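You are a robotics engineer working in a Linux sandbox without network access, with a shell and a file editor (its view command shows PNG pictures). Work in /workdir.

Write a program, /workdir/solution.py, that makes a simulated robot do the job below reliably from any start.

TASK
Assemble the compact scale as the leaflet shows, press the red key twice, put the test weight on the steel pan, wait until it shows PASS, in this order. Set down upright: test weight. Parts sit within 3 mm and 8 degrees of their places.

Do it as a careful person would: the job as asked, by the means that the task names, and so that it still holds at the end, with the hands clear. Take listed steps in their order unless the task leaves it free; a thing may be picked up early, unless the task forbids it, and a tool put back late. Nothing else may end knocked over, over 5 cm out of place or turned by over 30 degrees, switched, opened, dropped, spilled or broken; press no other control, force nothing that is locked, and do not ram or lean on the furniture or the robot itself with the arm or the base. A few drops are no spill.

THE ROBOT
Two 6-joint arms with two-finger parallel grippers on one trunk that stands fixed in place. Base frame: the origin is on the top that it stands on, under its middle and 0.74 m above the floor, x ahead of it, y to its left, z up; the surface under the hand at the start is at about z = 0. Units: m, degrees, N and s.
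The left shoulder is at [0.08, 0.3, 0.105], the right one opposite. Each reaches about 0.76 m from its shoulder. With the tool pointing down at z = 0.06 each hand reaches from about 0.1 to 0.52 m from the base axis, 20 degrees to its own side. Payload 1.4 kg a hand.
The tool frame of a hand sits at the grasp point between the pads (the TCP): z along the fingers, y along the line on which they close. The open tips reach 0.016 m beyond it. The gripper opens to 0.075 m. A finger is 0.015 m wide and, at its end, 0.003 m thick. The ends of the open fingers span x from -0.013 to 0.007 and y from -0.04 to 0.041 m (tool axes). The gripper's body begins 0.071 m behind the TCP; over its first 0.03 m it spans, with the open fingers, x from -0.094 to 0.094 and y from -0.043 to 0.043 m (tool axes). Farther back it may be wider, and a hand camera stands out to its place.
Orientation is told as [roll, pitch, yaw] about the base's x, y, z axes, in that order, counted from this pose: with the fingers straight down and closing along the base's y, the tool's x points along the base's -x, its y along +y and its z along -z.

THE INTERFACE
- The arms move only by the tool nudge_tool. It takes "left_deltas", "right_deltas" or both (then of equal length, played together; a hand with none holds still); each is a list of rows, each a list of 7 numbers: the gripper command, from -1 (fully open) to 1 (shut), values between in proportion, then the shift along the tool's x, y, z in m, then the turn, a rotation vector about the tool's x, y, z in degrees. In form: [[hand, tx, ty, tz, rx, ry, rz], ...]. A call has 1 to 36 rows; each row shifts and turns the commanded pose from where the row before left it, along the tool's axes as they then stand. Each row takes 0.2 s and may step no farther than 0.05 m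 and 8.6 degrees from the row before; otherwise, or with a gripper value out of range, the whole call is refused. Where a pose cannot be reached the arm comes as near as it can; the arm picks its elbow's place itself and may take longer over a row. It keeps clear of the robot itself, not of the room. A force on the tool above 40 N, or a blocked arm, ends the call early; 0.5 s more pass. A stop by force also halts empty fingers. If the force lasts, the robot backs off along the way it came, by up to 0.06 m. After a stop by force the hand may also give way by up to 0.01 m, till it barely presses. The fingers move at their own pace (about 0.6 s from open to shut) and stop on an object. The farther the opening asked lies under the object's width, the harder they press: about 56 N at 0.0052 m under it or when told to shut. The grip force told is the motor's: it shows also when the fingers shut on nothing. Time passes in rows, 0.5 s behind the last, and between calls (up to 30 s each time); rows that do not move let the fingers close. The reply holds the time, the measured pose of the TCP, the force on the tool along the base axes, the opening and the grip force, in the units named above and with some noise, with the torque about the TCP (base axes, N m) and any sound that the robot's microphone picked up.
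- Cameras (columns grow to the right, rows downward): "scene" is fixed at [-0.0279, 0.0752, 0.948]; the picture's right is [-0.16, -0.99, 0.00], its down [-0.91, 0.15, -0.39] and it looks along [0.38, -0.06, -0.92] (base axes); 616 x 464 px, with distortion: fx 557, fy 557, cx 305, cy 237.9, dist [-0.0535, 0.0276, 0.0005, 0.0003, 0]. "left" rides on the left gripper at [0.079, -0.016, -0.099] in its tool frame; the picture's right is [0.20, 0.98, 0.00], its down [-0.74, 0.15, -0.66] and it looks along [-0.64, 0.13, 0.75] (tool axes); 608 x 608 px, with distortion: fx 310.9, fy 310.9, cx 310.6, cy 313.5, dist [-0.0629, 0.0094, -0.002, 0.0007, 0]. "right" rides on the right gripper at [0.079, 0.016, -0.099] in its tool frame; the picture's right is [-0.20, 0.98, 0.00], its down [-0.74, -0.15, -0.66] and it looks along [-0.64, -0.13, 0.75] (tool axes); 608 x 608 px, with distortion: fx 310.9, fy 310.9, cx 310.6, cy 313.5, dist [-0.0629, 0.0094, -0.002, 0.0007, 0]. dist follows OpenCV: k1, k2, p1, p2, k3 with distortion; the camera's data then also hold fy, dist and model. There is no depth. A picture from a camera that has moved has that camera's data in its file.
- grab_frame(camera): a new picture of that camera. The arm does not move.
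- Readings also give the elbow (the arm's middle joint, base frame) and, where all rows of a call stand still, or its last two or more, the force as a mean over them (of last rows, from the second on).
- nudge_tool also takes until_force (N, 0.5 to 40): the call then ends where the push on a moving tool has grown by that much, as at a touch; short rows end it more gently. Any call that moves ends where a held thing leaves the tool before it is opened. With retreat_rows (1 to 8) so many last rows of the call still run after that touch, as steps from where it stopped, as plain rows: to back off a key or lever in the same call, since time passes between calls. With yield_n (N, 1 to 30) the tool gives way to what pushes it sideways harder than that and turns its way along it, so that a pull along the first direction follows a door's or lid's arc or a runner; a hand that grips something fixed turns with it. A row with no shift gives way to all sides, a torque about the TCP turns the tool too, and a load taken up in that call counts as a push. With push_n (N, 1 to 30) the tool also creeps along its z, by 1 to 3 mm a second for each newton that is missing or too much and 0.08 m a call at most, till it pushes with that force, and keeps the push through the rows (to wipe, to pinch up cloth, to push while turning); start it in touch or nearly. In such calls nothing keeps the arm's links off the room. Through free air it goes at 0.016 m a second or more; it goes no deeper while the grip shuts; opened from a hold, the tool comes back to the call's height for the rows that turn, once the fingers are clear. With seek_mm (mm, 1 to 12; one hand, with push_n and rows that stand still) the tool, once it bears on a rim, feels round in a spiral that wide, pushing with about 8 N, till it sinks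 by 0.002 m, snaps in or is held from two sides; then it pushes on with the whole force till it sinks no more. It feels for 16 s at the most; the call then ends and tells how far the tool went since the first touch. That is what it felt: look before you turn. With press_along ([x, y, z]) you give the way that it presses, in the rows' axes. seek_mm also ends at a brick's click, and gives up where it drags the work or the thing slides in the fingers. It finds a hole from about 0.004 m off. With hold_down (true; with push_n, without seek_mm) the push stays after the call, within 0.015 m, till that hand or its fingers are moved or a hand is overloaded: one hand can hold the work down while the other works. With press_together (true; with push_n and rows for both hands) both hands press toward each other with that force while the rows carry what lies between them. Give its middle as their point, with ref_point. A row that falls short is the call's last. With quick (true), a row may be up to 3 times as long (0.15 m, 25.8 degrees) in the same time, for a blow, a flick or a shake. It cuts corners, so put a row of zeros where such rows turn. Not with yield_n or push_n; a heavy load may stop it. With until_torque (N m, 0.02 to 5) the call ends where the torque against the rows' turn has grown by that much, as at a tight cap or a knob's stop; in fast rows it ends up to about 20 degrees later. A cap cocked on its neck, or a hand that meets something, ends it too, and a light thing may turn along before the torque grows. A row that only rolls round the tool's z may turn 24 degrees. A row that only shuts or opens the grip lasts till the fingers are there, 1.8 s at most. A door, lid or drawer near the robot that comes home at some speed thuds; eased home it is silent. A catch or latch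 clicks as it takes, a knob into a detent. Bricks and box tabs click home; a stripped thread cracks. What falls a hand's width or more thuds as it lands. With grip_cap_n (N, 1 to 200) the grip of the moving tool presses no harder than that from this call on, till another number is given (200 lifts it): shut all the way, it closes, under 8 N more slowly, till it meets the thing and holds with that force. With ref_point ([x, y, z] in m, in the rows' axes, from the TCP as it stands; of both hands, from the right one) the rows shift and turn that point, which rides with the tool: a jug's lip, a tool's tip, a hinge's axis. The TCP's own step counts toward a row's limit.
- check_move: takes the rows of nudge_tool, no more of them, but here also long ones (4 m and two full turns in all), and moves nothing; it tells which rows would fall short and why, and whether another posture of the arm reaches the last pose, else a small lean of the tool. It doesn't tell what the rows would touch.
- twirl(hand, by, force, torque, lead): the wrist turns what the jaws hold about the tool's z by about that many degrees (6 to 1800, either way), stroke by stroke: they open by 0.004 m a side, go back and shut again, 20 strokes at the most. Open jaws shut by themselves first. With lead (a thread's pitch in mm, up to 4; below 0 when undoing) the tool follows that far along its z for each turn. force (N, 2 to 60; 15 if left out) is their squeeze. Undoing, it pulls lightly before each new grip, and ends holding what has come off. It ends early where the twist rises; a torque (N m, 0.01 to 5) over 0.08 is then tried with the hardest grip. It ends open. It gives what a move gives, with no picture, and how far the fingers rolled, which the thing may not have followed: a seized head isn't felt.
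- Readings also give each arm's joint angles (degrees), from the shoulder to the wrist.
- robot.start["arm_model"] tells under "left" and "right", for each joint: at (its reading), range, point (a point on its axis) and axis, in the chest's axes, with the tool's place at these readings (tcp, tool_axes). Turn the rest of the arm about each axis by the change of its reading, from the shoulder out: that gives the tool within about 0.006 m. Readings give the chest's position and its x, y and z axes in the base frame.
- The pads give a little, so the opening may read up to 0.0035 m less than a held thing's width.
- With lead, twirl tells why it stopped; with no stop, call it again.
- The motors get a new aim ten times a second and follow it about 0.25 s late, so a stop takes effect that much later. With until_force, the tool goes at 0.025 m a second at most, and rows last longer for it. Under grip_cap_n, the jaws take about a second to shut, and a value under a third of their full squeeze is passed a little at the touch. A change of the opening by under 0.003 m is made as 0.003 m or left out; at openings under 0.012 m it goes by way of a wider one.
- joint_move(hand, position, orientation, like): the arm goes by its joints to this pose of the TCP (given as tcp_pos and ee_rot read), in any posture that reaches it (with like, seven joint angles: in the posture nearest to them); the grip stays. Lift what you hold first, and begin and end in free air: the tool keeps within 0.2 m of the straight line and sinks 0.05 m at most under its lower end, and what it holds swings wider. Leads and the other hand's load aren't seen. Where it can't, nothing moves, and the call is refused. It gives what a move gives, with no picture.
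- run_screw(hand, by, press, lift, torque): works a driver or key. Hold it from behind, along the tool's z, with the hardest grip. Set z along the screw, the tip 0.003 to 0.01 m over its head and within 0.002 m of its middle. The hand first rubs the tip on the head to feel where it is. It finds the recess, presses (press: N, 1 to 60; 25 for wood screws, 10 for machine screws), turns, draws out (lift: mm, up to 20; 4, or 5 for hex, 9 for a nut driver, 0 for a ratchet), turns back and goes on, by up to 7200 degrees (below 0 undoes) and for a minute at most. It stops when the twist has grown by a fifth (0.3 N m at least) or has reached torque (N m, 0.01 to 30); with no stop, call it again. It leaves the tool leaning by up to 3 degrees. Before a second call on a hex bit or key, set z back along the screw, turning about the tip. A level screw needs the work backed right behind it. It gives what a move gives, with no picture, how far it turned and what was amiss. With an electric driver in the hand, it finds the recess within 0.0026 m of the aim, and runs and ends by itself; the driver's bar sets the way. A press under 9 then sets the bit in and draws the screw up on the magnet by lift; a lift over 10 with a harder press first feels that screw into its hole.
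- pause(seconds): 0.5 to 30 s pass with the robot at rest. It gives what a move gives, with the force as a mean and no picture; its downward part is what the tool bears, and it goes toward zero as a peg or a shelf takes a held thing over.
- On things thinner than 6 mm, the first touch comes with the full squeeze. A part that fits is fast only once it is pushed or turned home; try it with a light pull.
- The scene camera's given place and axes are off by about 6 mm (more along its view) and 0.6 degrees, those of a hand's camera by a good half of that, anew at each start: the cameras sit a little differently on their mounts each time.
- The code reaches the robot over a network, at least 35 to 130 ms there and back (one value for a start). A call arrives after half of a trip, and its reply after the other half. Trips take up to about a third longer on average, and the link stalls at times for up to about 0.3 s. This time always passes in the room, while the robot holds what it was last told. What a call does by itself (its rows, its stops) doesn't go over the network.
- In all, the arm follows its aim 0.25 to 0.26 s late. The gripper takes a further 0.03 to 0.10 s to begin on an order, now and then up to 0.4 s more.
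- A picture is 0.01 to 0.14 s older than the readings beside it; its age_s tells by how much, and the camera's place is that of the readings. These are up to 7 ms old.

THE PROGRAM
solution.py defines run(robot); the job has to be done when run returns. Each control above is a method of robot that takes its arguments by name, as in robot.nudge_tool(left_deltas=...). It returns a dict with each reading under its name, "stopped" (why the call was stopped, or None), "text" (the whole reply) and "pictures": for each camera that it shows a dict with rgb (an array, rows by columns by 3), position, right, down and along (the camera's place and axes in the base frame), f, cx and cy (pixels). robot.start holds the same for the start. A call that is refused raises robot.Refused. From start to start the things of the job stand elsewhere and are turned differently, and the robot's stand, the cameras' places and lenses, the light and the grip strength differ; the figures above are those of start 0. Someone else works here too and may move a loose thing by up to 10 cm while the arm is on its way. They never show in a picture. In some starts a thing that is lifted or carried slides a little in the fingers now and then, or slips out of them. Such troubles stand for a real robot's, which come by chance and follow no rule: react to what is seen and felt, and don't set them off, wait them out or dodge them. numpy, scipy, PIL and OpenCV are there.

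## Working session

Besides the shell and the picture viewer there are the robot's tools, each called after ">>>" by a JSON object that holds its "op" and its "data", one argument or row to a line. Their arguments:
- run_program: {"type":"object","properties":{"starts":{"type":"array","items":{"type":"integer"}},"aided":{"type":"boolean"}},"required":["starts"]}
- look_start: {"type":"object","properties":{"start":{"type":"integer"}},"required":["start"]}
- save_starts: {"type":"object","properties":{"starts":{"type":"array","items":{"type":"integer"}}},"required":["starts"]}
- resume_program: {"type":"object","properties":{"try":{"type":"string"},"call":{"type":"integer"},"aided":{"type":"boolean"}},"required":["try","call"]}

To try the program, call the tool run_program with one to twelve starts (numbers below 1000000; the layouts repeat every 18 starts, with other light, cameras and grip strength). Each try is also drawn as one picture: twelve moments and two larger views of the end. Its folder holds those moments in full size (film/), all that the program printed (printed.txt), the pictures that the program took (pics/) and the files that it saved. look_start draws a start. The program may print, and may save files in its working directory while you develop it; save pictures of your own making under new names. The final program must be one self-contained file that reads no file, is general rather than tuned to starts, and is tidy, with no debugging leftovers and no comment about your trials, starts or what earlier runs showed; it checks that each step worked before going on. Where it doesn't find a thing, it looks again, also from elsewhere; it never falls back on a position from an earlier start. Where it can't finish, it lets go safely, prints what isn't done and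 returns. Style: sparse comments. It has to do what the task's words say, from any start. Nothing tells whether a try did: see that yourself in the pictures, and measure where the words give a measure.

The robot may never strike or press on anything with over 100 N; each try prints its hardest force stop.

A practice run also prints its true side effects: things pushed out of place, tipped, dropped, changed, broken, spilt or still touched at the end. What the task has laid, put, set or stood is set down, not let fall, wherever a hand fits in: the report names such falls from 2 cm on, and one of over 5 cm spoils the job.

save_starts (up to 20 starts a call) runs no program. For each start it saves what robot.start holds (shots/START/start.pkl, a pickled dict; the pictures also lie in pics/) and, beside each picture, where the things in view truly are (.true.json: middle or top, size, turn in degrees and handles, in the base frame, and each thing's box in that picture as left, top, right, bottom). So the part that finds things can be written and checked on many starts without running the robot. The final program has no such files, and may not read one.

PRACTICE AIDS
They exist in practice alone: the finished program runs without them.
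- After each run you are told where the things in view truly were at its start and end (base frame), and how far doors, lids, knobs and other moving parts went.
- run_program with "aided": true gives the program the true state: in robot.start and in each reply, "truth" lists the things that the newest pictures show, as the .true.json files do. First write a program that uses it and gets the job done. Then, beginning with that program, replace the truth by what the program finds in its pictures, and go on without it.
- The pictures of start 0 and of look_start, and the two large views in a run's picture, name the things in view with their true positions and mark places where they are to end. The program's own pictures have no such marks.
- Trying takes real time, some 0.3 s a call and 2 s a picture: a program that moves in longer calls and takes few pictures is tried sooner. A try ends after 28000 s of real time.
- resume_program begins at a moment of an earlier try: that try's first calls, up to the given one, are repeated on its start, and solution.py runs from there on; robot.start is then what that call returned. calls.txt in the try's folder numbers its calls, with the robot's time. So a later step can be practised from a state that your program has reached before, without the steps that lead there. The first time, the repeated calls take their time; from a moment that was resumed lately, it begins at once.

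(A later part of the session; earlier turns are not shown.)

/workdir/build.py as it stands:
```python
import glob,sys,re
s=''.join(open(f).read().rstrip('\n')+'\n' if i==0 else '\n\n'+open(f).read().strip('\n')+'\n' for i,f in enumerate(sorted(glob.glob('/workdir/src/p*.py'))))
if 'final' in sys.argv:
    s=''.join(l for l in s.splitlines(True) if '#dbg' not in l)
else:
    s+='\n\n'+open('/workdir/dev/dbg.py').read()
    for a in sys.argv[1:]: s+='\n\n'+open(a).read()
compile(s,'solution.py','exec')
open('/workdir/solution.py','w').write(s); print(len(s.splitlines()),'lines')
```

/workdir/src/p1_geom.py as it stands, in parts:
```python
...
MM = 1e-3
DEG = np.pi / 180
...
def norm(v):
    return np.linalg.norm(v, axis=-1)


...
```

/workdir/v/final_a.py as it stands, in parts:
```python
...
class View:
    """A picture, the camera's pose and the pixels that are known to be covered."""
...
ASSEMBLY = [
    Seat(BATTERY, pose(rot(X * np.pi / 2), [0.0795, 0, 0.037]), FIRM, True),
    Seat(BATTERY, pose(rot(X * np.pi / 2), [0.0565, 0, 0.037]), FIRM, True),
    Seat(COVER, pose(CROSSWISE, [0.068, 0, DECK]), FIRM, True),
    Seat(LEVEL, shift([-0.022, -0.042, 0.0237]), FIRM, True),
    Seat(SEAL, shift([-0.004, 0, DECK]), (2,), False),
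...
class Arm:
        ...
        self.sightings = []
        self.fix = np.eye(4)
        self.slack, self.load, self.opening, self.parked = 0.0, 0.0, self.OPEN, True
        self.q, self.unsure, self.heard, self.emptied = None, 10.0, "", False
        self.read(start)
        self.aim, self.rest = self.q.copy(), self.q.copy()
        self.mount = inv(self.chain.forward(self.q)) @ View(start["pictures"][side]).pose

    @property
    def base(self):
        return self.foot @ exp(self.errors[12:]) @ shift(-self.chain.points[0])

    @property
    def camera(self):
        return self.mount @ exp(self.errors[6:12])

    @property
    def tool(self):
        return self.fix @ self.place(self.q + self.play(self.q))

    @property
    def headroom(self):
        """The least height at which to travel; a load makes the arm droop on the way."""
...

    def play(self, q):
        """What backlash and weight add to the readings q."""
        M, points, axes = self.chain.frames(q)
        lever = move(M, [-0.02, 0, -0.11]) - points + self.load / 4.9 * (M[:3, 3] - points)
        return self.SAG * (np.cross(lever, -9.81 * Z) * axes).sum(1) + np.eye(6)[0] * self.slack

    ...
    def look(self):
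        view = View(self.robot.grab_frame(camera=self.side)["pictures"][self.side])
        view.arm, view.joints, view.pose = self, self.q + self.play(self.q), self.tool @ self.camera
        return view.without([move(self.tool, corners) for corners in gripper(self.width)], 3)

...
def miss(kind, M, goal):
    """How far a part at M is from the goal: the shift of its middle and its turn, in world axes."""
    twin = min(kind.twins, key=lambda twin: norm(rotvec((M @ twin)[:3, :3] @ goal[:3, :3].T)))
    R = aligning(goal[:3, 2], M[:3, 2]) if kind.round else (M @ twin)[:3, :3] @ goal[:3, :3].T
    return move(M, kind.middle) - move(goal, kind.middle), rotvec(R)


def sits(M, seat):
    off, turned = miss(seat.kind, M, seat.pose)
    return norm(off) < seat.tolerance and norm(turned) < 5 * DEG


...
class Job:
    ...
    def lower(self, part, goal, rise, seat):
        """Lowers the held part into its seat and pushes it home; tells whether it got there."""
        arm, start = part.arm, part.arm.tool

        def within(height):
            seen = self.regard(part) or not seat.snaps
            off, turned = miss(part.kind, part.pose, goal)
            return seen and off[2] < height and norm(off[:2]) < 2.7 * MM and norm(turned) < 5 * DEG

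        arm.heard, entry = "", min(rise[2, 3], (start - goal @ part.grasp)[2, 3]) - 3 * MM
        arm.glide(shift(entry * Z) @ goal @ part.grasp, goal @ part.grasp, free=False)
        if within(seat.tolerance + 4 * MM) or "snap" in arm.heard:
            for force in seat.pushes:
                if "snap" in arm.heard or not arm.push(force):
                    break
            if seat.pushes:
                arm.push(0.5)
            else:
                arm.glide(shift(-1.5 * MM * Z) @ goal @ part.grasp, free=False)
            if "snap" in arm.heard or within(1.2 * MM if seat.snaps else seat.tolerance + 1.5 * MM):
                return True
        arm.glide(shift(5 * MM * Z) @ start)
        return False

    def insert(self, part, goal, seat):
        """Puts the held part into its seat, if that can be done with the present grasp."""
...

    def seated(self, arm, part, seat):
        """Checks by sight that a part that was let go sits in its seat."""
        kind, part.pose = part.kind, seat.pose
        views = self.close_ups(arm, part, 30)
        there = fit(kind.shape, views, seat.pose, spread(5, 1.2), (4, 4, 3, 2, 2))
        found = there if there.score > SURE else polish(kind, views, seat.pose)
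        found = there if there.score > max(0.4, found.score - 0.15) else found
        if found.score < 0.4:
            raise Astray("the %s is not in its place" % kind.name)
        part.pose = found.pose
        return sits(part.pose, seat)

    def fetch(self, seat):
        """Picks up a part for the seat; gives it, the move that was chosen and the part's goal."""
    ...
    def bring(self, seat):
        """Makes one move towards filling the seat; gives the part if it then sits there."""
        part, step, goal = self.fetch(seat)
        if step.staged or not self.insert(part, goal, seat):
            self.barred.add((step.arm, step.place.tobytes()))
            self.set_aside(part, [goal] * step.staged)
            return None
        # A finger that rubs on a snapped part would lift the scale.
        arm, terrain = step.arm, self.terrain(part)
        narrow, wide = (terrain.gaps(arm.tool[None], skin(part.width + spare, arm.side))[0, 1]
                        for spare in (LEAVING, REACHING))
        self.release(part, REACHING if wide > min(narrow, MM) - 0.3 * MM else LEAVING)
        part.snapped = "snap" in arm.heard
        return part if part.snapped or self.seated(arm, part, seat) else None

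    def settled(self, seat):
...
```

>>> {"op": "run_program", "data": {
  "starts": [98,105],
  "aided": true
}}

```text
start 98: the program ran to its end; ended at 700 s after 520 calls; force stops 0; side effects: none; picture: runs/052_start98/film.png
truly, at the start (base frame, m): dust seal middle [0.18, 0.014, 0.012], turned 70.0 degrees; steel pan middle [0.363, -0.123, 0.014], turned -90.0 degrees; pan guard middle [0.37, -0.25, 0.018], turned 164.0 degrees; penlight battery middle [0.175, 0.308, 0.007], turned 34.0 degrees; penlight battery middle [0.227, 0.184, 0.016], turned -122.0 degrees; battery cover middle [0.351, 0.116, 0.018], turned 101.0 degrees; bubble level middle [0.294, 0.198, 0.017], turned 150.0 degrees; pan support middle [0.253, -0.123, 0.019], turned -90.0 degrees; red key middle [0.255, -0.032, 0.031], slid to -0.0 (shut 0.0, open 0.002); test weight middle [0.211, -0.193, 0.042], turned -23.0 degrees; steel pan top [0.363, -0.123, 0.019], turned -90.0 degrees; compact scale middle [0.318, 0.002, 0.03], turned -90.0 degrees; leaflet middle [0.578, 0.053, 0.133], turned -89.0 degrees; scale job board middle [0.318, 0.002, 0.012], turned -90.0 degrees; grey key middle [0.232, -0.032, 0.031], slid to -0.0 (shut 0.0, open 0.002); duster middle [0.568, 0.702, 0.021], its own corners [[0.507, 0.675, 0.001], [0.473, 0.751, 0.004], [0.582, 0.651, 0.042], [0.623, 0.618, 0.001]], 21% lying open
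truly, at the end (base frame, m): steel pan middle [0.314, 0.002, 0.05], turned -90.0 degrees; pan guard middle [0.314, 0.002, 0.038], turned 90.0 degrees; battery cover middle [0.386, 0.002, 0.038], turned 90.0 degrees; bubble level middle [0.296, -0.04, 0.031], turned 123.0 degrees; red key middle [0.255, -0.032, 0.031], slid to -0.0 (shut 0.0, open 0.002); test weight middle [0.316, 0.001, 0.088], turned 166.0 degrees; steel pan top [0.314, 0.002, 0.055], turned -90.0 degrees; compact scale middle [0.318, 0.002, 0.03], turned -90.0 degrees; leaflet middle [0.578, 0.053, 0.133], turned -89.0 degrees; scale job board middle [0.318, 0.002, 0.012], turned -90.0 degrees; grey key middle [0.232, -0.032, 0.031], slid to -0.0 (shut 0.0, open 0.002); duster middle [0.568, 0.702, 0.021], its own corners [[0.507, 0.675, 0.001], [0.473, 0.751, 0.004], [0.582, 0.651, 0.042], [0.623, 0.618, 0.001]], 21% lying open
truly, parts that move: red key slides from 0 (shut) to 2 (open) mm: -0 at the start, -0 to 1.5 on the way, -0 at the end; grey key slides from 0 (shut) to 2 (open) mm: -0 at the start, -0 to -0 on the way, -0 at the end
Looking again: the battery cover is not where it was.
The scale is assembled and shows PASS.
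calls 520 views 130 t 700.4 real 704

start 105: the program ran to its end; ended at 686 s after 477 calls; force stops 0; side effects: none; picture: runs/052_start105/film.png
truly, at the start (base frame, m): dust seal middle [0.238, 0.201, 0.014], turned -127.0 degrees; steel pan middle [0.389, -0.15, 0.014], turned 87.0 degrees; pan guard middle [0.415, -0.318, 0.016], turned -88.0 degrees; penlight battery middle [0.234, -0.046, 0.016], turned 69.0 degrees; penlight battery middle [0.236, 0.077, 0.016], turned 162.0 degrees; battery cover middle [0.445, 0.143, 0.018], turned -22.0 degrees; bubble level middle [0.361, 0.069, 0.017], turned -163.0 degrees; pan support middle [0.221, -0.263, 0.009], turned 179.0 degrees; red key middle [0.305, -0.082, 0.031], slid to -0.0 (shut 0.0, open 0.002); test weight middle [0.321, -0.222, 0.042], turned -50.0 degrees; steel pan top [0.389, -0.15, 0.019], turned 87.0 degrees; compact scale middle [0.368, -0.048, 0.03], turned -90.0 degrees; grey key middle [0.282, -0.082, 0.031], slid to -0.0 (shut 0.0, open 0.002); scale job board middle [0.368, -0.048, 0.012], turned -90.0 degrees; leaflet middle [0.618, -0.087, 0.133], turned -90.0 degrees; duster middle [0.618, 0.652, 0.021], its own corners [[0.557, 0.625, 0.001], [0.523, 0.701, 0.004], [0.632, 0.601, 0.042], [0.673, 0.568, 0.001]], 21% lying open
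truly, at the end (base frame, m): steel pan middle [0.365, -0.047, 0.05], turned 90.0 degrees; pan guard middle [0.365, -0.048, 0.038], turned -90.0 degrees; battery cover middle [0.437, -0.048, 0.038], turned -90.0 degrees; bubble level middle [0.347, -0.09, 0.031], turned 142.0 degrees; red key middle [0.306, -0.082, 0.031], slid to -0.0 (shut 0.0, open 0.002); test weight middle [0.365, -0.048, 0.088], turned -138.0 degrees; compact scale middle [0.369, -0.048, 0.03], turned -90.0 degrees; grey key middle [0.283, -0.081, 0.031], slid to -0.0 (shut 0.0, open 0.002); scale job board middle [0.368, -0.048, 0.012], turned -90.0 degrees; leaflet middle [0.618, -0.087, 0.133], turned -90.0 degrees; duster middle [0.618, 0.652, 0.021], its own corners [[0.557, 0.625, 0.001], [0.523, 0.701, 0.004], [0.632, 0.601, 0.042], [0.673, 0.568, 0.001]], 21% lying open
truly, parts that move: red key slides from 0 (shut) to 2 (open) mm: -0 at the start, -0 to 1.5 on the way, -0 at the end; grey key slides from 0 (shut) to 2 (open) mm: -0 at the start, -0 to -0 on the way, -0 at the end
Looking again: the pan support is not where it was.
The scale is assembled and shows PASS.
calls 477 views 120 t 685.6 real 644
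```

```bash
cd /workdir; python3 - <<'EOF'
import re
for s in (105,98):
    L=[l.split() for l in open(f'runs/051_start{s}/calls.txt')]
    code={'nudge_tool':'n','check_move':'c','grab_frame':'G','pause':'p'}
    out=''
    for i,l in enumerate(L[:330]):
        if i%55==0: out+=f'\n{l[0]:>4} {l[1]:>6} '
        out+=code[l[3]]
    print(out)
EOF
cat > dev/mont.py <<'EOF'
import sys,glob,cv2,numpy as np
d,a,b=sys.argv[1],int(sys.argv[2]),int(sys.argv[3]); step=int(sys.argv[4]) if len(sys.argv)>4 else 1
fs=[f for f in sorted(glob.glob(f'/workdir/runs/{d}/pics/*.png'),key=lambda f:int(f.split('/')[-1].split('_')[0])) if a<=int(f.split('/')[-1].split('_')[0])<=b][::step]
ims=[]
for f in fs[:20]:
    im=cv2.imread(f)
    im=cv2.resize(im[130:450,140:460],(320,320))
    cv2.putText(im,f.split('/')[-1][:-4],(5,20),0,0.6,(0,255,255),2); ims.append(im)
while len(ims)%5: ims.append(ims[0]*0)
cv2.imwrite('/workdir/v/mont.png',np.vstack([np.hstack(ims[i:i+5]) for i in range(0,len(ims),5)])); print(len(fs))
EOF
python3 dev/mont.py 051_start105 95 190
```

```text
   1    2.7 cnGcnGcnGcnGcnGcnGcnGcnGcnGcnGcncnGcnGcnGcnGcnGcnGcnGcn
  56   88.6 GcnGcnGcnGcnGcccnnGnnnnnGnGcnnnGnGnnnnnnnGnnnGnnGnGnnGn
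 111  199.7 GnnGnGnnGnnGnGnnnGnnGnGncnGnnnnnncnGcnGcccnnGnnnGnGcnnn
 166  281.6 nGnGnnGnGnnnGnGnnGnnGnGnnGnGnnnGnnGnGncnGnnnnnncnGcnGcc
 221  354.9 cnnGnnnGnGcnnGnGnnnncnGcnGcccnnGnnnGnGcnnGnGnnGnnGnGnnG
 276  439.9 nGnnGnnGnGnnGnGnnGnnGnGnnnGnnGnGncnGnnnnncnGcnGcccnnGnn

   1    2.6 cnGcnGcnGcnGcnGcnGcnGcnGcnGcnGcncnGcnGcnnGcnGcnGcnGcnGc
  56   90.0 nGcnGcnGcncnGcnGcccnnGnnnGnGcnnGnGnnnnncnGcnGcccnnGnnnG
 111  193.3 nGcnGnnnnncnGcnGcccnnGnnnnnnnGnGcnnGnGnnnnnncnGcnGcnGcn
 166  256.4 GcnGcnGcnGcncnGcnGcnGcnGcnGcncnGcnGcccnnGnnnGnGcnnGnnGn
 221  319.9 GnnnnnnncnGcnGcccnnGnnnGnGcnnnnGnGnnnnnnncnGcnGcncccnnG
 276  388.6 nnGnnnnnnGnGcnnGnGnnGnncnGcnGcnGcnGcccnnGnnnGnGcnnGnGnn
24
```

View /workdir/v/mont.png

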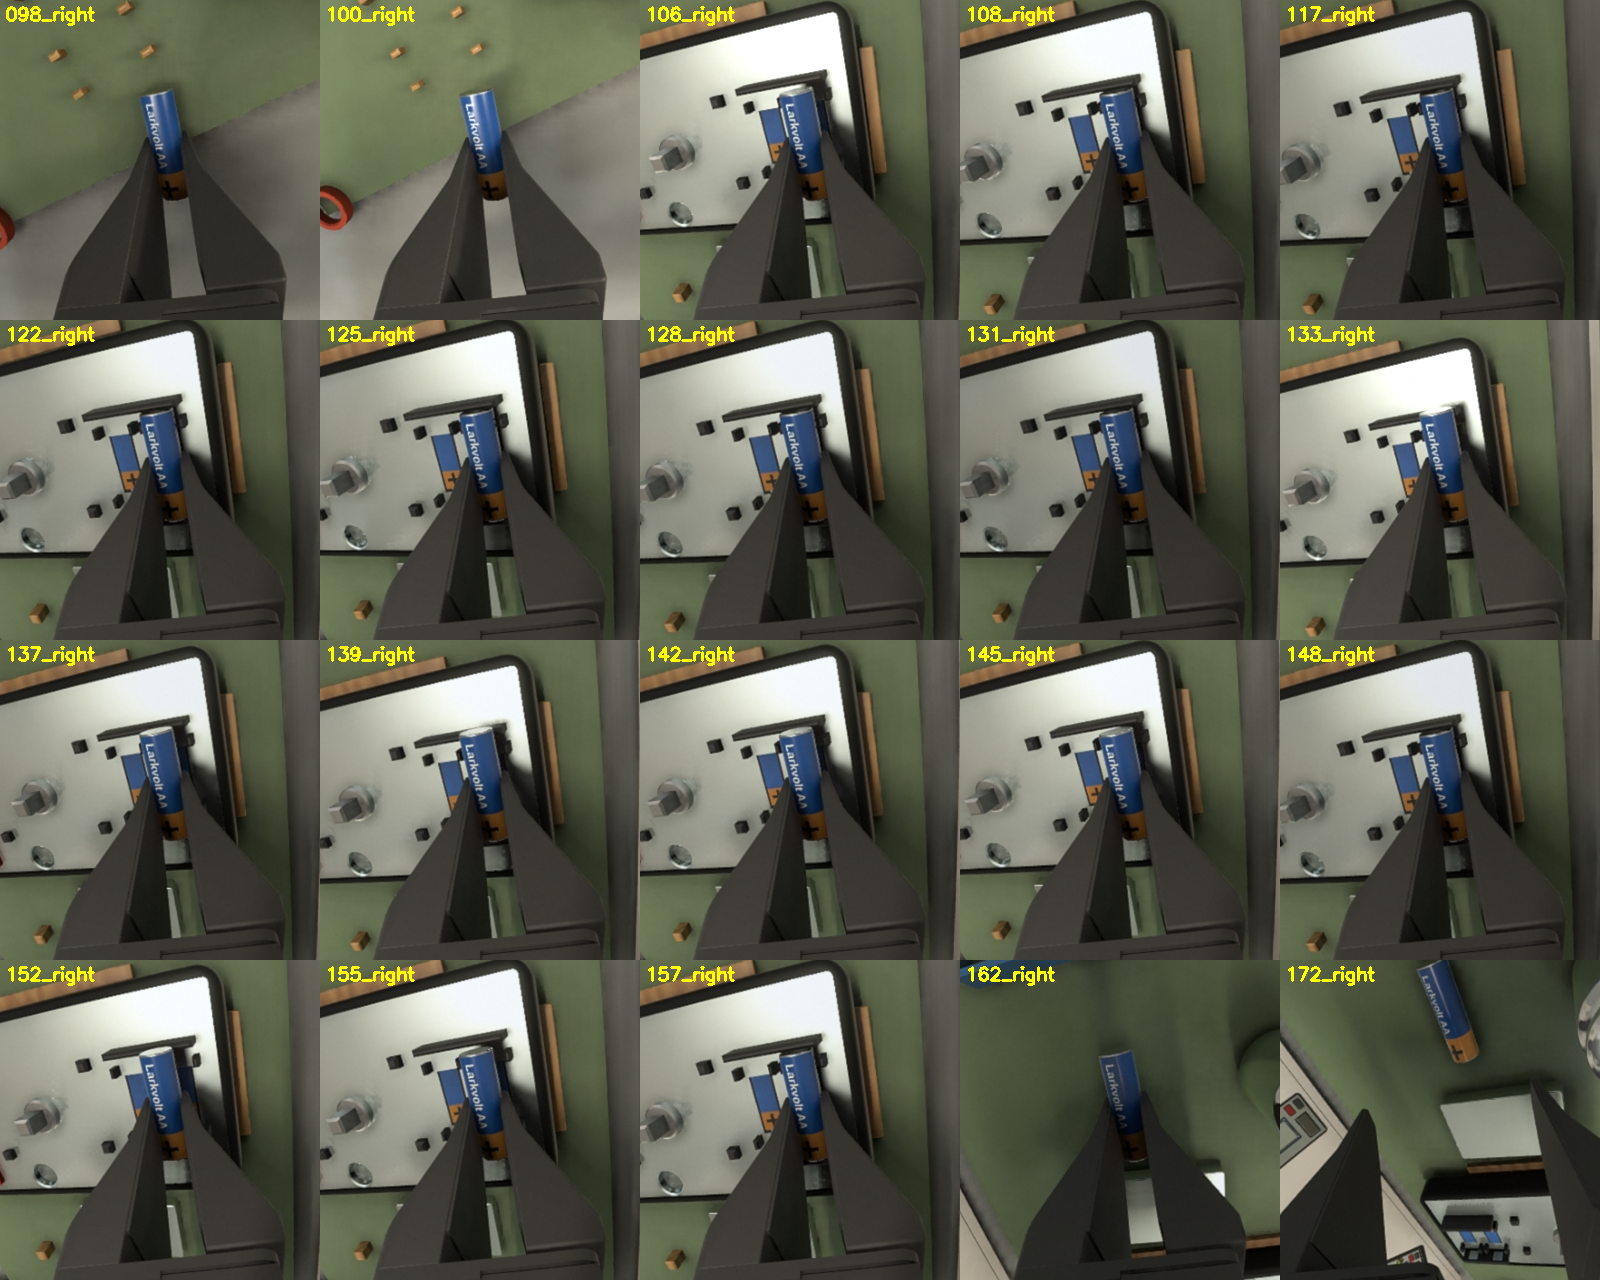

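```bash
cd /workdir; cat > solution.py <<'EOF'
def run(robot):
    print([l for l in robot.start["text"].splitlines() if l.startswith(("heard", "t:", "right_ft", "right_tcp", "right_width", "right_ee"))])
    seen = {}
    for cam in ("right", "scene"):
        for t in robot.grab_frame(camera=cam).get("truth", []):
            if "centre" in t and any(w in t["name"] for w in ("penlight", "compact", "level")):
                seen[t["name"], tuple(t["centre"])] = {k: v for k, v in t.items() if k in ("tilt", "turn", "size", "top")}
    for k, v in seen.items(): print(k, v)
EOF
sed -n 88,102p runs/051_start105/calls.txt | tr '\n' ';'; tail -1 runs/051_start98/calls.txt
```

```text
88 167.3 s nudge_tool;89 167.5 s grab_frame;90 168.9 s nudge_tool;91 170.1 s nudge_tool;92 171.6 s nudge_tool;93 172.8 s nudge_tool;94 174.2 s nudge_tool;95 175.7 s nudge_tool;96 178.9 s nudge_tool;97 179.1 s grab_frame;98 182.1 s nudge_tool;99 183.6 s nudge_tool;100 185.2 s nudge_tool;101 185.3 s grab_frame;102 187.8 s nudge_tool;476 648.7 s nudge_tool
```

>>> {"op": "resume_program", "data": {
  "try": "051_start105",
  "call": 96,
  "aided": true
}}

```text
start 105: the program ran to its end; ended at 179 s after 2 calls; force stops 0; side effects: cs cell1 is still touched; cs base is still touched; picture: runs/053_start105/film.png
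truly, at the start (base frame, m): dust seal middle [0.238, 0.201, 0.014], turned -127.0 degrees; steel pan middle [0.389, -0.15, 0.014], turned 87.0 degrees; pan guard middle [0.415, -0.318, 0.016], turned -88.0 degrees; penlight battery middle [0.234, -0.046, 0.016], turned 69.0 degrees; penlight battery middle [0.236, 0.077, 0.016], turned 162.0 degrees; battery cover middle [0.445, 0.143, 0.018], turned -22.0 degrees; bubble level middle [0.361, 0.069, 0.017], turned -163.0 degrees; pan support middle [0.221, -0.263, 0.009], turned 179.0 degrees; red key middle [0.305, -0.082, 0.031], slid to -0.0 (shut 0.0, open 0.002); test weight middle [0.321, -0.222, 0.042], turned -50.0 degrees; steel pan top [0.389, -0.15, 0.019], turned 87.0 degrees; compact scale middle [0.368, -0.048, 0.03], turned -90.0 degrees; grey key middle [0.282, -0.082, 0.031], slid to -0.0 (shut 0.0, open 0.002); scale job board middle [0.368, -0.048, 0.012], turned -90.0 degrees; leaflet middle [0.618, -0.087, 0.133], turned -90.0 degrees; duster middle [0.618, 0.652, 0.021], its own corners [[0.557, 0.625, 0.001], [0.523, 0.701, 0.004], [0.632, 0.601, 0.042], [0.673, 0.568, 0.001]], 21% lying open
truly, at the end (base frame, m): dust seal middle [0.238, 0.201, 0.014], turned -127.0 degrees; steel pan middle [0.389, -0.15, 0.014], turned 87.0 degrees; pan guard middle [0.415, -0.318, 0.016], turned -88.0 degrees; penlight battery middle [0.234, -0.046, 0.016], turned 69.0 degrees; penlight battery middle [0.448, -0.048, 0.039], turned -90.0 degrees; battery cover middle [0.445, 0.143, 0.018], turned -22.0 degrees; bubble level middle [0.361, 0.069, 0.017], turned -163.0 degrees; pan support middle [0.221, -0.263, 0.009], turned 179.0 degrees; red key middle [0.305, -0.082, 0.031], slid to -0.0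 (shut 0.0, open 0.002); test weight middle [0.321, -0.222, 0.042], turned -50.0 degrees; steel pan top [0.389, -0.15, 0.019], turned 87.0 degrees; compact scale middle [0.368, -0.048, 0.03], turned -90.0 degrees; scale job board middle [0.368, -0.048, 0.012], turned -90.0 degrees; leaflet middle [0.618, -0.087, 0.133], turned -90.0 degrees; grey key middle [0.282, -0.082, 0.031], slid to -0.0 (shut 0.0, open 0.002); duster middle [0.618, 0.652, 0.021], its own corners [[0.557, 0.625, 0.001], [0.523, 0.701, 0.004], [0.632, 0.601, 0.042], [0.673, 0.568, 0.001]], 21% lying open
truly, parts that move: red key slides from 0 (shut) to 2 (open) mm: -0 at the start, -0 to -0 on the way, -0 at the end; grey key slides from 0 (shut) to 2 (open) mm: -0 at the start, -0 to -0 on the way, -0 at the end
['t: 178.9', 'right_tcp_pos: [0.4469, -0.0498, 0.0484]', 'right_ee_rot: [-7.1, 16.0, -90.6]', 'right_ft_force: [-0.1, -0.8, 5.0]', 'right_width: 0.0129']
('penlight battery', (0.234, -0.046, 0.016)) {'size': [0.05, 0.014, 0.014], 'tilt': 0}
('penlight battery', (0.448, -0.048, 0.039)) {'size': [0.05, 0.014, 0.014], 'tilt': 15}
('bubble level', (0.361, 0.069, 0.017)) {'size': [0.016, 0.016, 0.015], 'tilt': 0}
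('compact scale', (0.368, -0.048, 0.03)) {'size': [0.114, 0.206, 0.041], 'tilt': 0}
```

```bash
cd /workdir; for f in runs/04[0-7]_start*/log.txt runs/052*/log.txt; do awk -v f=$f '/ PLAN /{k=$4" "$5} / within 1.20/{split(f,a,"/"); print a[2], k, $0}' $f; done | cut -c1-150 | head -70; grep -c " within 6" runs/04[0-7]_start*/log.txt | awk -F: '{s+=$2}END{print s, NR}'
```

```text
111 26
```

>>> {"op": "resume_program", "data": {
  "try": "051_start98",
  "call": 230,
  "aided": true
}}

```text
start 98: the program ran to its end; ended at 333 s after 2 calls; force stops 0; side effects: none; picture: runs/054_start98/film.png
truly, at the start (base frame, m): dust seal middle [0.18, 0.014, 0.012], turned 70.0 degrees; steel pan middle [0.363, -0.123, 0.014], turned -90.0 degrees; pan guard middle [0.37, -0.25, 0.018], turned 164.0 degrees; penlight battery middle [0.175, 0.308, 0.007], turned 34.0 degrees; penlight battery middle [0.227, 0.184, 0.016], turned -122.0 degrees; battery cover middle [0.351, 0.116, 0.018], turned 101.0 degrees; bubble level middle [0.294, 0.198, 0.017], turned 150.0 degrees; pan support middle [0.253, -0.123, 0.019], turned -90.0 degrees; red key middle [0.255, -0.032, 0.031], slid to -0.0 (shut 0.0, open 0.002); test weight middle [0.211, -0.193, 0.042], turned -23.0 degrees; steel pan top [0.363, -0.123, 0.019], turned -90.0 degrees; compact scale middle [0.318, 0.002, 0.03], turned -90.0 degrees; leaflet middle [0.578, 0.053, 0.133], turned -89.0 degrees; scale job board middle [0.318, 0.002, 0.012], turned -90.0 degrees; grey key middle [0.232, -0.032, 0.031], slid to -0.0 (shut 0.0, open 0.002); duster middle [0.568, 0.702, 0.021], its own corners [[0.507, 0.675, 0.001], [0.473, 0.751, 0.004], [0.582, 0.651, 0.042], [0.623, 0.618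, 0.001]], 21% lying open
truly, at the end (base frame, m): dust seal middle [0.18, 0.014, 0.012], turned 70.0 degrees; steel pan middle [0.363, -0.123, 0.014], turned -90.0 degrees; pan guard middle [0.37, -0.25, 0.018], turned 164.0 degrees; battery cover middle [0.386, 0.002, 0.038], turned 90.0 degrees; pan support middle [0.253, -0.123, 0.019], turned -90.0 degrees; red key middle [0.255, -0.032, 0.031], slid to -0.0 (shut 0.0, open 0.002); test weight middle [0.211, -0.193, 0.042], turned -23.0 degrees; steel pan top [0.363, -0.123, 0.019], turned -90.0 degrees; compact scale middle [0.318, 0.002, 0.03], turned -90.0 degrees; scale job board middle [0.318, 0.002, 0.012], turned -90.0 degrees; grey key middle [0.232, -0.031, 0.031], slid to -0.0 (shut 0.0, open 0.002); leaflet middle [0.578, 0.053, 0.133], turned -89.0 degrees
truly, parts that move: red key slides from 0 (shut) to 2 (open) mm: -0 at the start, -0 to -0 on the way, -0 at the end; grey key slides from 0 (shut) to 2 (open) mm: -0 at the start, -0 to -0 on the way, -0 at the end
['t: 332.4', 'right_tcp_pos: [0.4009, -0.2923, 0.1235]', 'right_ee_rot: [0.9, 0.3, 0.9]', 'right_ft_force: [-1.0, -0.5, -0.6]', 'right_width: 0.0751']
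('penlight battery', (0.375, 0.002, 0.036)) {'size': [0.05, 0.014, 0.014], 'tilt': 36}
('penlight battery', (0.398, 0.002, 0.036)) {'size': [0.05, 0.014, 0.014], 'tilt': 9}
('bubble level', (0.294, 0.198, 0.017)) {'size': [0.016, 0.016, 0.015], 'tilt': 0}
('compact scale', (0.318, 0.002, 0.03)) {'size': [0.114, 0.206, 0.041], 'tilt': 0}
```

>>> {"op": "resume_program", "data": {
  "try": "051_start98",
  "call": 259,
  "aided": true
}}

```text
start 98: the program ran to its end; ended at 365 s after 2 calls; force stops 0; side effects: cs level is still touched; picture: runs/055_start98/film.png
truly, at the start (base frame, m): dust seal middle [0.18, 0.014, 0.012], turned 70.0 degrees; steel pan middle [0.363, -0.123, 0.014], turned -90.0 degrees; pan guard middle [0.37, -0.25, 0.018], turned 164.0 degrees; penlight battery middle [0.175, 0.308, 0.007], turned 34.0 degrees; penlight battery middle [0.227, 0.184, 0.016], turned -122.0 degrees; battery cover middle [0.351, 0.116, 0.018], turned 101.0 degrees; bubble level middle [0.294, 0.198, 0.017], turned 150.0 degrees; pan support middle [0.253, -0.123, 0.019], turned -90.0 degrees; red key middle [0.255, -0.032, 0.031], slid to -0.0 (shut 0.0, open 0.002); test weight middle [0.211, -0.193, 0.042], turned -23.0 degrees; steel pan top [0.363, -0.123, 0.019], turned -90.0 degrees; compact scale middle [0.318, 0.002, 0.03], turned -90.0 degrees; leaflet middle [0.578, 0.053, 0.133], turned -89.0 degrees; scale job board middle [0.318, 0.002, 0.012], turned -90.0 degrees; grey key middle [0.232, -0.032, 0.031], slid to -0.0 (shut 0.0, open 0.002); duster middle [0.568, 0.702, 0.021], its own corners [[0.507, 0.675, 0.001], [0.473, 0.751, 0.004], [0.582, 0.651, 0.042], [0.623, 0.618, 0.001]], 21% lying open
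truly, at the end (base frame, m): dust seal middle [0.18, 0.014, 0.012], turned 70.0 degrees; steel pan middle [0.363, -0.123, 0.014], turned -90.0 degrees; pan guard middle [0.37, -0.25, 0.018], turned 164.0 degrees; battery cover middle [0.386, 0.002, 0.038], turned 90.0 degrees; bubble level middle [0.296, -0.04, 0.032], turned 105.0 degrees; pan support middle [0.253, -0.123, 0.019], turned -90.0 degrees; red key middle [0.255, -0.032, 0.031], slid to -0.0 (shut 0.0, open 0.002); test weight middle [0.211, -0.193, 0.042], turned -23.0 degrees; steel pan top [0.363, -0.123, 0.019], turned -90.0 degrees; compact scale middle [0.318, 0.002, 0.03], turned -90.0 degrees; grey key middle [0.232, -0.031, 0.031], slid to -0.0 (shut 0.0, open 0.002); scale job board middle [0.318, 0.002, 0.012], turned -90.0 degrees; leaflet middle [0.578, 0.053, 0.133], turned -89.0 degrees
truly, parts that move: red key slides from 0 (shut) to 2 (open) mm: -0 at the start, -0 to -0 on the way, -0 at the end; grey key slides from 0 (shut) to 2 (open) mm: -0 at the start, -0 to -0 on the way, -0 at the end
['t: 365.1', 'right_tcp_pos: [0.4009, -0.2924, 0.1233]', 'right_ee_rot: [0.9, 0.4, 0.9]', 'right_ft_force: [-1.3, 0.2, -0.5]', 'right_width: 0.0751', 'heard: pop']
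('compact scale', (0.318, 0.002, 0.03)) {'size': [0.114, 0.206, 0.041], 'tilt': 0}
('bubble level', (0.296, -0.04, 0.032)) {'size': [0.016, 0.016, 0.015], 'tilt': 1}
```

```bash
cd /workdir; sed -n 253,266p runs/051_start98/calls.txt | tr '\n' ';'; echo; for f in runs/0[34]*_start*/log.txt runs/052*/log.txt; do awk -v f=$f '/ PLAN /{k=$4" "$5} / within 1.2/{split(f,a,"/"); print a[2], k, $0}' $f; done | cut -c1-150 | tail -30; grep -h " within " runs/047*/log.txt | awk '{print $4}' | sort | uniq -c
```

```text
253 358.4 s nudge_tool;254 358.4 s grab_frame;255 359.8 s nudge_tool;256 361.0 s nudge_tool;257 362.2 s nudge_tool;258 363.3 s nudge_tool;259 365.1 s nudge_tool;260 366.1 s nudge_tool;261 367.7 s nudge_tool;262 368.1 s check_move;263 370.6 s nudge_tool;264 370.7 s grab_frame;265 371.3 s check_move;266 375.5 s nudge_tool;
     12 11.50
     12 14.00
     36 4.00
     97 6.50
```

```bash
cd /workdir; grep -l "pop" runs/*/log.txt | wc -l; grep "pop" runs/*/log.txt | cut -c1-170 | head -30; grep -h "SAYS" runs/*/log.txt | grep -o "heard: [a-z, ]*" | sort | uniq -c; grep -h -o "snap[a-z, ]*$" runs/*/log.txt | sort | uniq -c
```

```text
0
      4 heard: click
     10 heard: snap
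    390 snap
```

```bash
cd /workdir; cp -r src src_v9; python3 - <<'EOF'
import sys; sys.path.insert(0,'dev'); from ed import *
sub('5','''    def play(self, q):
''','''    @property
    def caught(self):
        """Whether a catch has been heard to take, and not to let go again."""
        return self.heard.rfind("snap") > self.heard.rfind("pop")

    def play(self, q):
''')
sub('5','''        view = View(self.robot.grab_frame(camera=self.side)["pictures"][self.side])
''','''        reply = self.robot.grab_frame(camera=self.side)
        self.heard += str(reply.get("heard", ""))
        view = View(reply["pictures"][self.side])
''')
sub('9','"snap" in arm.heard','arm.caught',0)
sub('9','''def sits(M, seat):
    off, turned = miss(seat.kind, M, seat.pose)
    return norm(off) < seat.tolerance and norm(turned) < 5 * DEG
''','''def sits(M, seat, proud=0.0):
    """Whether a part at M is in its seat, or stands so much higher in it."""
    off, turned = miss(seat.kind, M, seat.pose)
    return norm(off - np.clip(off[2], 0, proud) * Z) < seat.tolerance and norm(turned) < 5 * DEG
''')
sub('9','''            if arm.caught or within(1.2 * MM if seat.snaps else seat.tolerance + 1.5 * MM):
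''','''            if arm.caught or within(seat.tolerance + 1.5 * MM):
''')
sub('9','''    def seated(self, arm, part, seat):
''','''    def seated(self, arm, part, seat, proud=0.0):
''')
sub('9','''        return sits(part.pose, seat)

    def fetch''','''        return sits(part.pose, seat, proud)

    def fetch''')
sub('9','''        return part if part.snapped or self.seated(arm, part, seat) else None
''','''        return part if part.snapped or self.seated(arm, part, seat, 2.5 * MM * seat.snaps) else None
''')
EOF
grep -n "caught\|heard" src/*.py | grep -v dbg
cat > dev/e_tamp.py <<'EOF'
ASSEMBLY[:] = [s._replace(pushes=(3,)) if s.snaps else s for s in ASSEMBLY]
EOF
python3 build.py dev/e_tamp.py
```

```text
src/p5_arm.py:26:        self.q, self.unsure, self.heard, self.emptied = None, 10.0, "", False
src/p5_arm.py:49:    def caught(self):
src/p5_arm.py:50:        """Whether a catch has been heard to take, and not to let go again."""
src/p5_arm.py:51:        return self.heard.rfind("snap") > self.heard.rfind("pop")
src/p5_arm.py:106:            self.heard += str(reply.get("heard", ""))
src/p5_arm.py:175:        self.heard += str(reply.get("heard", ""))
src/p9_job.py:436:        arm.heard, entry = "", min(rise[2, 3], (start - goal @ part.grasp)[2, 3]) - 3 * MM
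src/p9_job.py:438:        if within(seat.tolerance + 4 * MM) or arm.caught:
src/p9_job.py:440:                if arm.caught or not arm.push(force):
src/p9_job.py:447:            if arm.caught or within(seat.tolerance + 1.5 * MM):
src/p9_job.py:478:                arm.heard = ""
src/p9_job.py:489:                if arm.caught or not arm.push(force):
src/p9_job.py:494:            if arm.caught:
src/p9_job.py:548:        part.snapped = arm.caught
src/p9_job.py:605:            if word in read or "click" in arm.heard:
1963 lines
```

>>> {"op": "run_program", "data": {
  "starts": [98,105,88,100],
  "aided": true
}}

```text
start 98: the program ran to its end; ended at 1322 s after 1017 calls; force stops 0; side effects: none; picture: runs/056_start98/film.png
truly, at the start (base frame, m): dust seal middle [0.18, 0.014, 0.012], turned 70.0 degrees; steel pan middle [0.363, -0.123, 0.014], turned -90.0 degrees; pan guard middle [0.37, -0.25, 0.018], turned 164.0 degrees; penlight battery middle [0.175, 0.308, 0.007], turned 34.0 degrees; penlight battery middle [0.227, 0.184, 0.016], turned -122.0 degrees; battery cover middle [0.351, 0.116, 0.018], turned 101.0 degrees; bubble level middle [0.294, 0.198, 0.017], turned 150.0 degrees; pan support middle [0.253, -0.123, 0.019], turned -90.0 degrees; red key middle [0.255, -0.032, 0.031], slid to -0.0 (shut 0.0, open 0.002); test weight middle [0.211, -0.193, 0.042], turned -23.0 degrees; steel pan top [0.363, -0.123, 0.019], turned -90.0 degrees; compact scale middle [0.318, 0.002, 0.03], turned -90.0 degrees; leaflet middle [0.578, 0.053, 0.133], turned -89.0 degrees; scale job board middle [0.318, 0.002, 0.012], turned -90.0 degrees; grey key middle [0.232, -0.032, 0.031], slid to -0.0 (shut 0.0, open 0.002); duster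 middle [0.568, 0.702, 0.021], its own corners [[0.507, 0.675, 0.001], [0.473, 0.751, 0.004], [0.582, 0.651, 0.042], [0.623, 0.618, 0.001]], 21% lying open
truly, at the end (base frame, m): steel pan middle [0.315, 0.001, 0.05], turned -90.0 degrees; pan guard middle [0.314, 0.002, 0.038], turned 90.0 degrees; battery cover middle [0.387, 0.001, 0.038], turned 90.0 degrees; bubble level middle [0.296, -0.04, 0.031], turned 77.0 degrees; red key middle [0.255, -0.032, 0.031], slid to -0.0 (shut 0.0, open 0.002); test weight middle [0.317, 0.001, 0.088], turned 154.0 degrees; steel pan top [0.315, 0.001, 0.055], turned -90.0 degrees; compact scale middle [0.319, 0.002, 0.03], turned -90.0 degrees; leaflet middle [0.578, 0.053, 0.133], turned -89.0 degrees; scale job board middle [0.318, 0.002, 0.012], turned -90.0 degrees; grey key middle [0.232, -0.032, 0.031], slid to -0.0 (shut 0.0, open 0.002); duster middle [0.568, 0.702, 0.021], its own corners [[0.507, 0.675, 0.001], [0.473, 0.751, 0.004], [0.582, 0.651, 0.042], [0.623, 0.618, 0.001]], 21% lying open
truly, parts that move: red key slides from 0 (shut) to 2 (open) mm: -0 at the start, -0 to 1.5 on the way, -0 at the end; grey key slides from 0 (shut) to 2 (open) mm: -0 at the start, -0 to -0 on the way, -0 at the end
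The scale is assembled and shows PASS.
calls 1017 views 284 t 1322.3 real 1853

start 105: the program ran to its end; ended at 1851 s after 1296 calls; force stops 0; side effects: none; picture: runs/056_start105/film.png
truly, at the start (base frame, m): dust seal middle [0.238, 0.201, 0.014], turned -127.0 degrees; steel pan middle [0.389, -0.15, 0.014], turned 87.0 degrees; pan guard middle [0.415, -0.318, 0.016], turned -88.0 degrees; penlight battery middle [0.234, -0.046, 0.016], turned 69.0 degrees; penlight battery middle [0.236, 0.077, 0.016], turned 162.0 degrees; battery cover middle [0.445, 0.143, 0.018], turned -22.0 degrees; bubble level middle [0.361, 0.069, 0.017], turned -163.0 degrees; pan support middle [0.221, -0.263, 0.009], turned 179.0 degrees; red key middle [0.305, -0.082, 0.031], slid to -0.0 (shut 0.0, open 0.002); test weight middle [0.321, -0.222, 0.042], turned -50.0 degrees; steel pan top [0.389, -0.15, 0.019], turned 87.0 degrees; compact scale middle [0.368, -0.048, 0.03], turned -90.0 degrees; grey key middle [0.282, -0.082, 0.031], slid to -0.0 (shut 0.0, open 0.002); scale job board middle [0.368, -0.048, 0.012], turned -90.0 degrees; leaflet middle [0.618, -0.087, 0.133], turned -90.0 degrees; duster middle [0.618, 0.652, 0.021], its own corners [[0.557, 0.625, 0.001], [0.523, 0.701, 0.004], [0.632, 0.601, 0.042], [0.673, 0.568, 0.001]], 21% lying open
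truly, at the end (base frame, m): dust seal middle [0.365, -0.048, 0.034], turned 53.0 degrees; steel pan middle [0.365, -0.048, 0.05], turned 90.0 degrees; pan guard middle [0.365, -0.048, 0.038], turned -90.0 degrees; battery cover middle [0.437, -0.049, 0.038], turned -90.0 degrees; bubble level middle [0.347, -0.09, 0.031], turned 142.0 degrees; red key middle [0.306, -0.082, 0.031], slid to -0.0 (shut 0.0, open 0.002); test weight middle [0.365, -0.048, 0.088], turned -161.0 degrees; steel pan top [0.365, -0.048, 0.055], turned -90.0 degrees; compact scale middle [0.369, -0.048, 0.03], turned -90.0 degrees; grey key middle [0.283, -0.082, 0.031], slid to -0.0 (shut 0.0, open 0.002); scale job board middle [0.368, -0.048, 0.012], turned -90.0 degrees; leaflet middle [0.618, -0.087, 0.133], turned -90.0 degrees
truly, parts that move: red key slides from 0 (shut) to 2 (open) mm: -0 at the start, -0 to 1.5 on the way, -0 at the end; grey key slides from 0 (shut) to 2 (open) mm: -0 at the start, -0 to -0 on the way, -0 at the end
Looking again: the steel pan is not where it was.
The scale is assembled and shows PASS.
calls 1296 views 368 t 1851.3 real 2630

start 88: the program ran to its end; ended at 1209 s after 896 calls; force stops 0; side effects: none; picture: runs/056_start88/film.png
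truly, at the start (base frame, m): dust seal middle [0.247, 0.229, 0.014], turned -173.0 degrees; steel pan middle [0.339, -0.146, 0.014], turned 167.0 degrees; pan guard middle [0.419, -0.262, 0.017], turned -10.0 degrees; penlight battery middle [0.178, 0.121, 0.015], turned -5.0 degrees; penlight battery middle [0.308, 0.103, 0.016], turned 89.0 degrees; battery cover middle [0.402, 0.127, 0.018], turned 117.0 degrees; bubble level middle [0.235, 0.081, 0.017], turned 174.0 degrees; pan support middle [0.251, -0.213, 0.016], turned -12.0 degrees; red key middle [0.255, -0.032, 0.031], slid to -0.0 (shut 0.0, open 0.002); test weight middle [0.123, -0.132, 0.019], turned -91.0 degrees; steel pan top [0.339, -0.146, 0.019], turned 167.0 degrees; compact scale middle [0.318, 0.002, 0.03], turned -90.0 degrees; scale job board middle [0.318, 0.002, 0.012], turned -90.0 degrees; grey key middle [0.232, -0.032, 0.031], slid to -0.0 (shut 0.0, open 0.002); leaflet middle [0.586, 0.014, 0.133], turned -90.0 degrees; duster middle [0.568, 0.702, 0.021], its own corners [[0.507, 0.675, 0.001], [0.473, 0.751, 0.004], [0.582, 0.651, 0.042], [0.623, 0.618, 0.001]], 21% lying open
truly, at the end (base frame, m): steel pan middle [0.315, 0.003, 0.05], turned 90.0 degrees; pan guard middle [0.314, 0.003, 0.038], turned 90.0 degrees; battery cover middle [0.387, 0.003, 0.038], turned 90.0 degrees; bubble level middle [0.297, -0.039, 0.031], turned -97.0 degrees; red key middle [0.256, -0.031, 0.031], slid to -0.0 (shut 0.0, open 0.002); test weight middle [0.314, 0.002, 0.088], turned -179.0 degrees; steel pan top [0.315, 0.003, 0.055], turned -90.0 degrees; compact scale middle [0.319, 0.003, 0.03], turned -90.0 degrees; scale job board middle [0.318, 0.002, 0.012], turned -90.0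 degrees; grey key middle [0.233, -0.032, 0.031], slid to -0.0 (shut 0.0, open 0.002); leaflet middle [0.586, 0.014, 0.133], turned -90.0 degrees; duster middle [0.568, 0.702, 0.021], its own corners [[0.507, 0.675, 0.001], [0.473, 0.751, 0.004], [0.582, 0.651, 0.042], [0.623, 0.618, 0.001]], 21% lying open
truly, parts that move: red key slides from 0 (shut) to 2 (open) mm: -0 at the start, -0 to 1.5 on the way, -0 at the end; grey key slides from 0 (shut) to 2 (open) mm: -0 at the start, -0 to -0 on the way, -0 at the end
The scale is assembled and shows PASS.
calls 896 views 232 t 1209.0 real 1725

start 100: the program ran to its end; ended at 676 s after 483 calls; force stops 0; side effects: none; picture: runs/056_start100/film.png
truly, at the start (base frame, m): dust seal middle [0.227, 0.293, 0.011], turned 145.0 degrees; steel pan middle [0.454, -0.068, 0.014], turned -176.0 degrees; pan guard middle [0.445, -0.158, 0.018], turned -94.0 degrees; penlight battery middle [0.383, 0.3, 0.016], turned -84.0 degrees; penlight battery middle [0.25, 0.25, 0.016], turned 176.0 degrees; battery cover middle [0.47, 0.196, 0.018], turned -10.0 degrees; bubble level middle [0.239, 0.172, 0.017], turned -71.0 degrees; pan support middle [0.335, -0.13, 0.016], turned -83.0 degrees; red key middle [0.305, 0.018, 0.031], slid to -0.0 (shut 0.0, open 0.002); test weight middle [0.27, -0.2, 0.042], turned -25.0 degrees; steel pan top [0.454, -0.068, 0.019], turned -176.0 degrees; compact scale middle [0.368, 0.052, 0.03], turned -90.0 degrees; scale job board middle [0.368, 0.052, 0.012], turned -90.0 degrees; grey key middle [0.282, 0.018, 0.031], slid to -0.0 (shut 0.0, open 0.002); leaflet middle [0.622, 0.066, 0.133], turned -91.0 degrees
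truly, at the end (base frame, m): dust seal middle [0.226, 0.293, 0.011], turned 144.0 degrees; steel pan middle [0.454, -0.068, 0.014], turned -176.0 degrees; pan guard middle [0.445, -0.158, 0.018], turned -94.0 degrees; penlight battery middle [0.448, 0.053, 0.04], turned -90.0 degrees; penlight battery middle [0.423, 0.151, 0.016], turned 81.0 degrees; battery cover middle [0.47, 0.196, 0.018], turned -10.0 degrees; bubble level middle [0.239, 0.172, 0.017], turned -71.0 degrees; pan support middle [0.335, -0.13, 0.016], turned -83.0 degrees; red key middle [0.305, 0.018, 0.031], slid to -0.0 (shut 0.0, open 0.002); test weight middle [0.27, -0.2, 0.042], turned -25.0 degrees; steel pan top [0.454, -0.068, 0.019], turned -176.0 degrees; compact scale middle [0.368, 0.052, 0.03], turned -90.0 degrees; scale job board middle [0.368, 0.052, 0.012], turned -90.0 degrees; grey key middle [0.282, 0.018, 0.031], slid to -0.0 (shut 0.0, open 0.002); leaflet middle [0.622, 0.066, 0.133], turned -91.0 degrees
truly, parts that move: red key slides from 0 (shut) to 2 (open) mm: -0 at the start, -0 to -0 on the way, -0 at the end; grey key slides from 0 (shut) to 2 (open) mm: -0 at the start, -0 to -0 on the way, -0 at the end
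Stopped: the fingertips cannot get to where they have to press. Not done: fit the battery; fit the battery; fit the battery cover; fit the bubble level; fit the dust seal; fit the pan guard; fit the pan support; fit the steel pan; press the red key twice; put the test weight on the pan; wait for PASS.
calls 483 views 143 t 676.2 real 858
```

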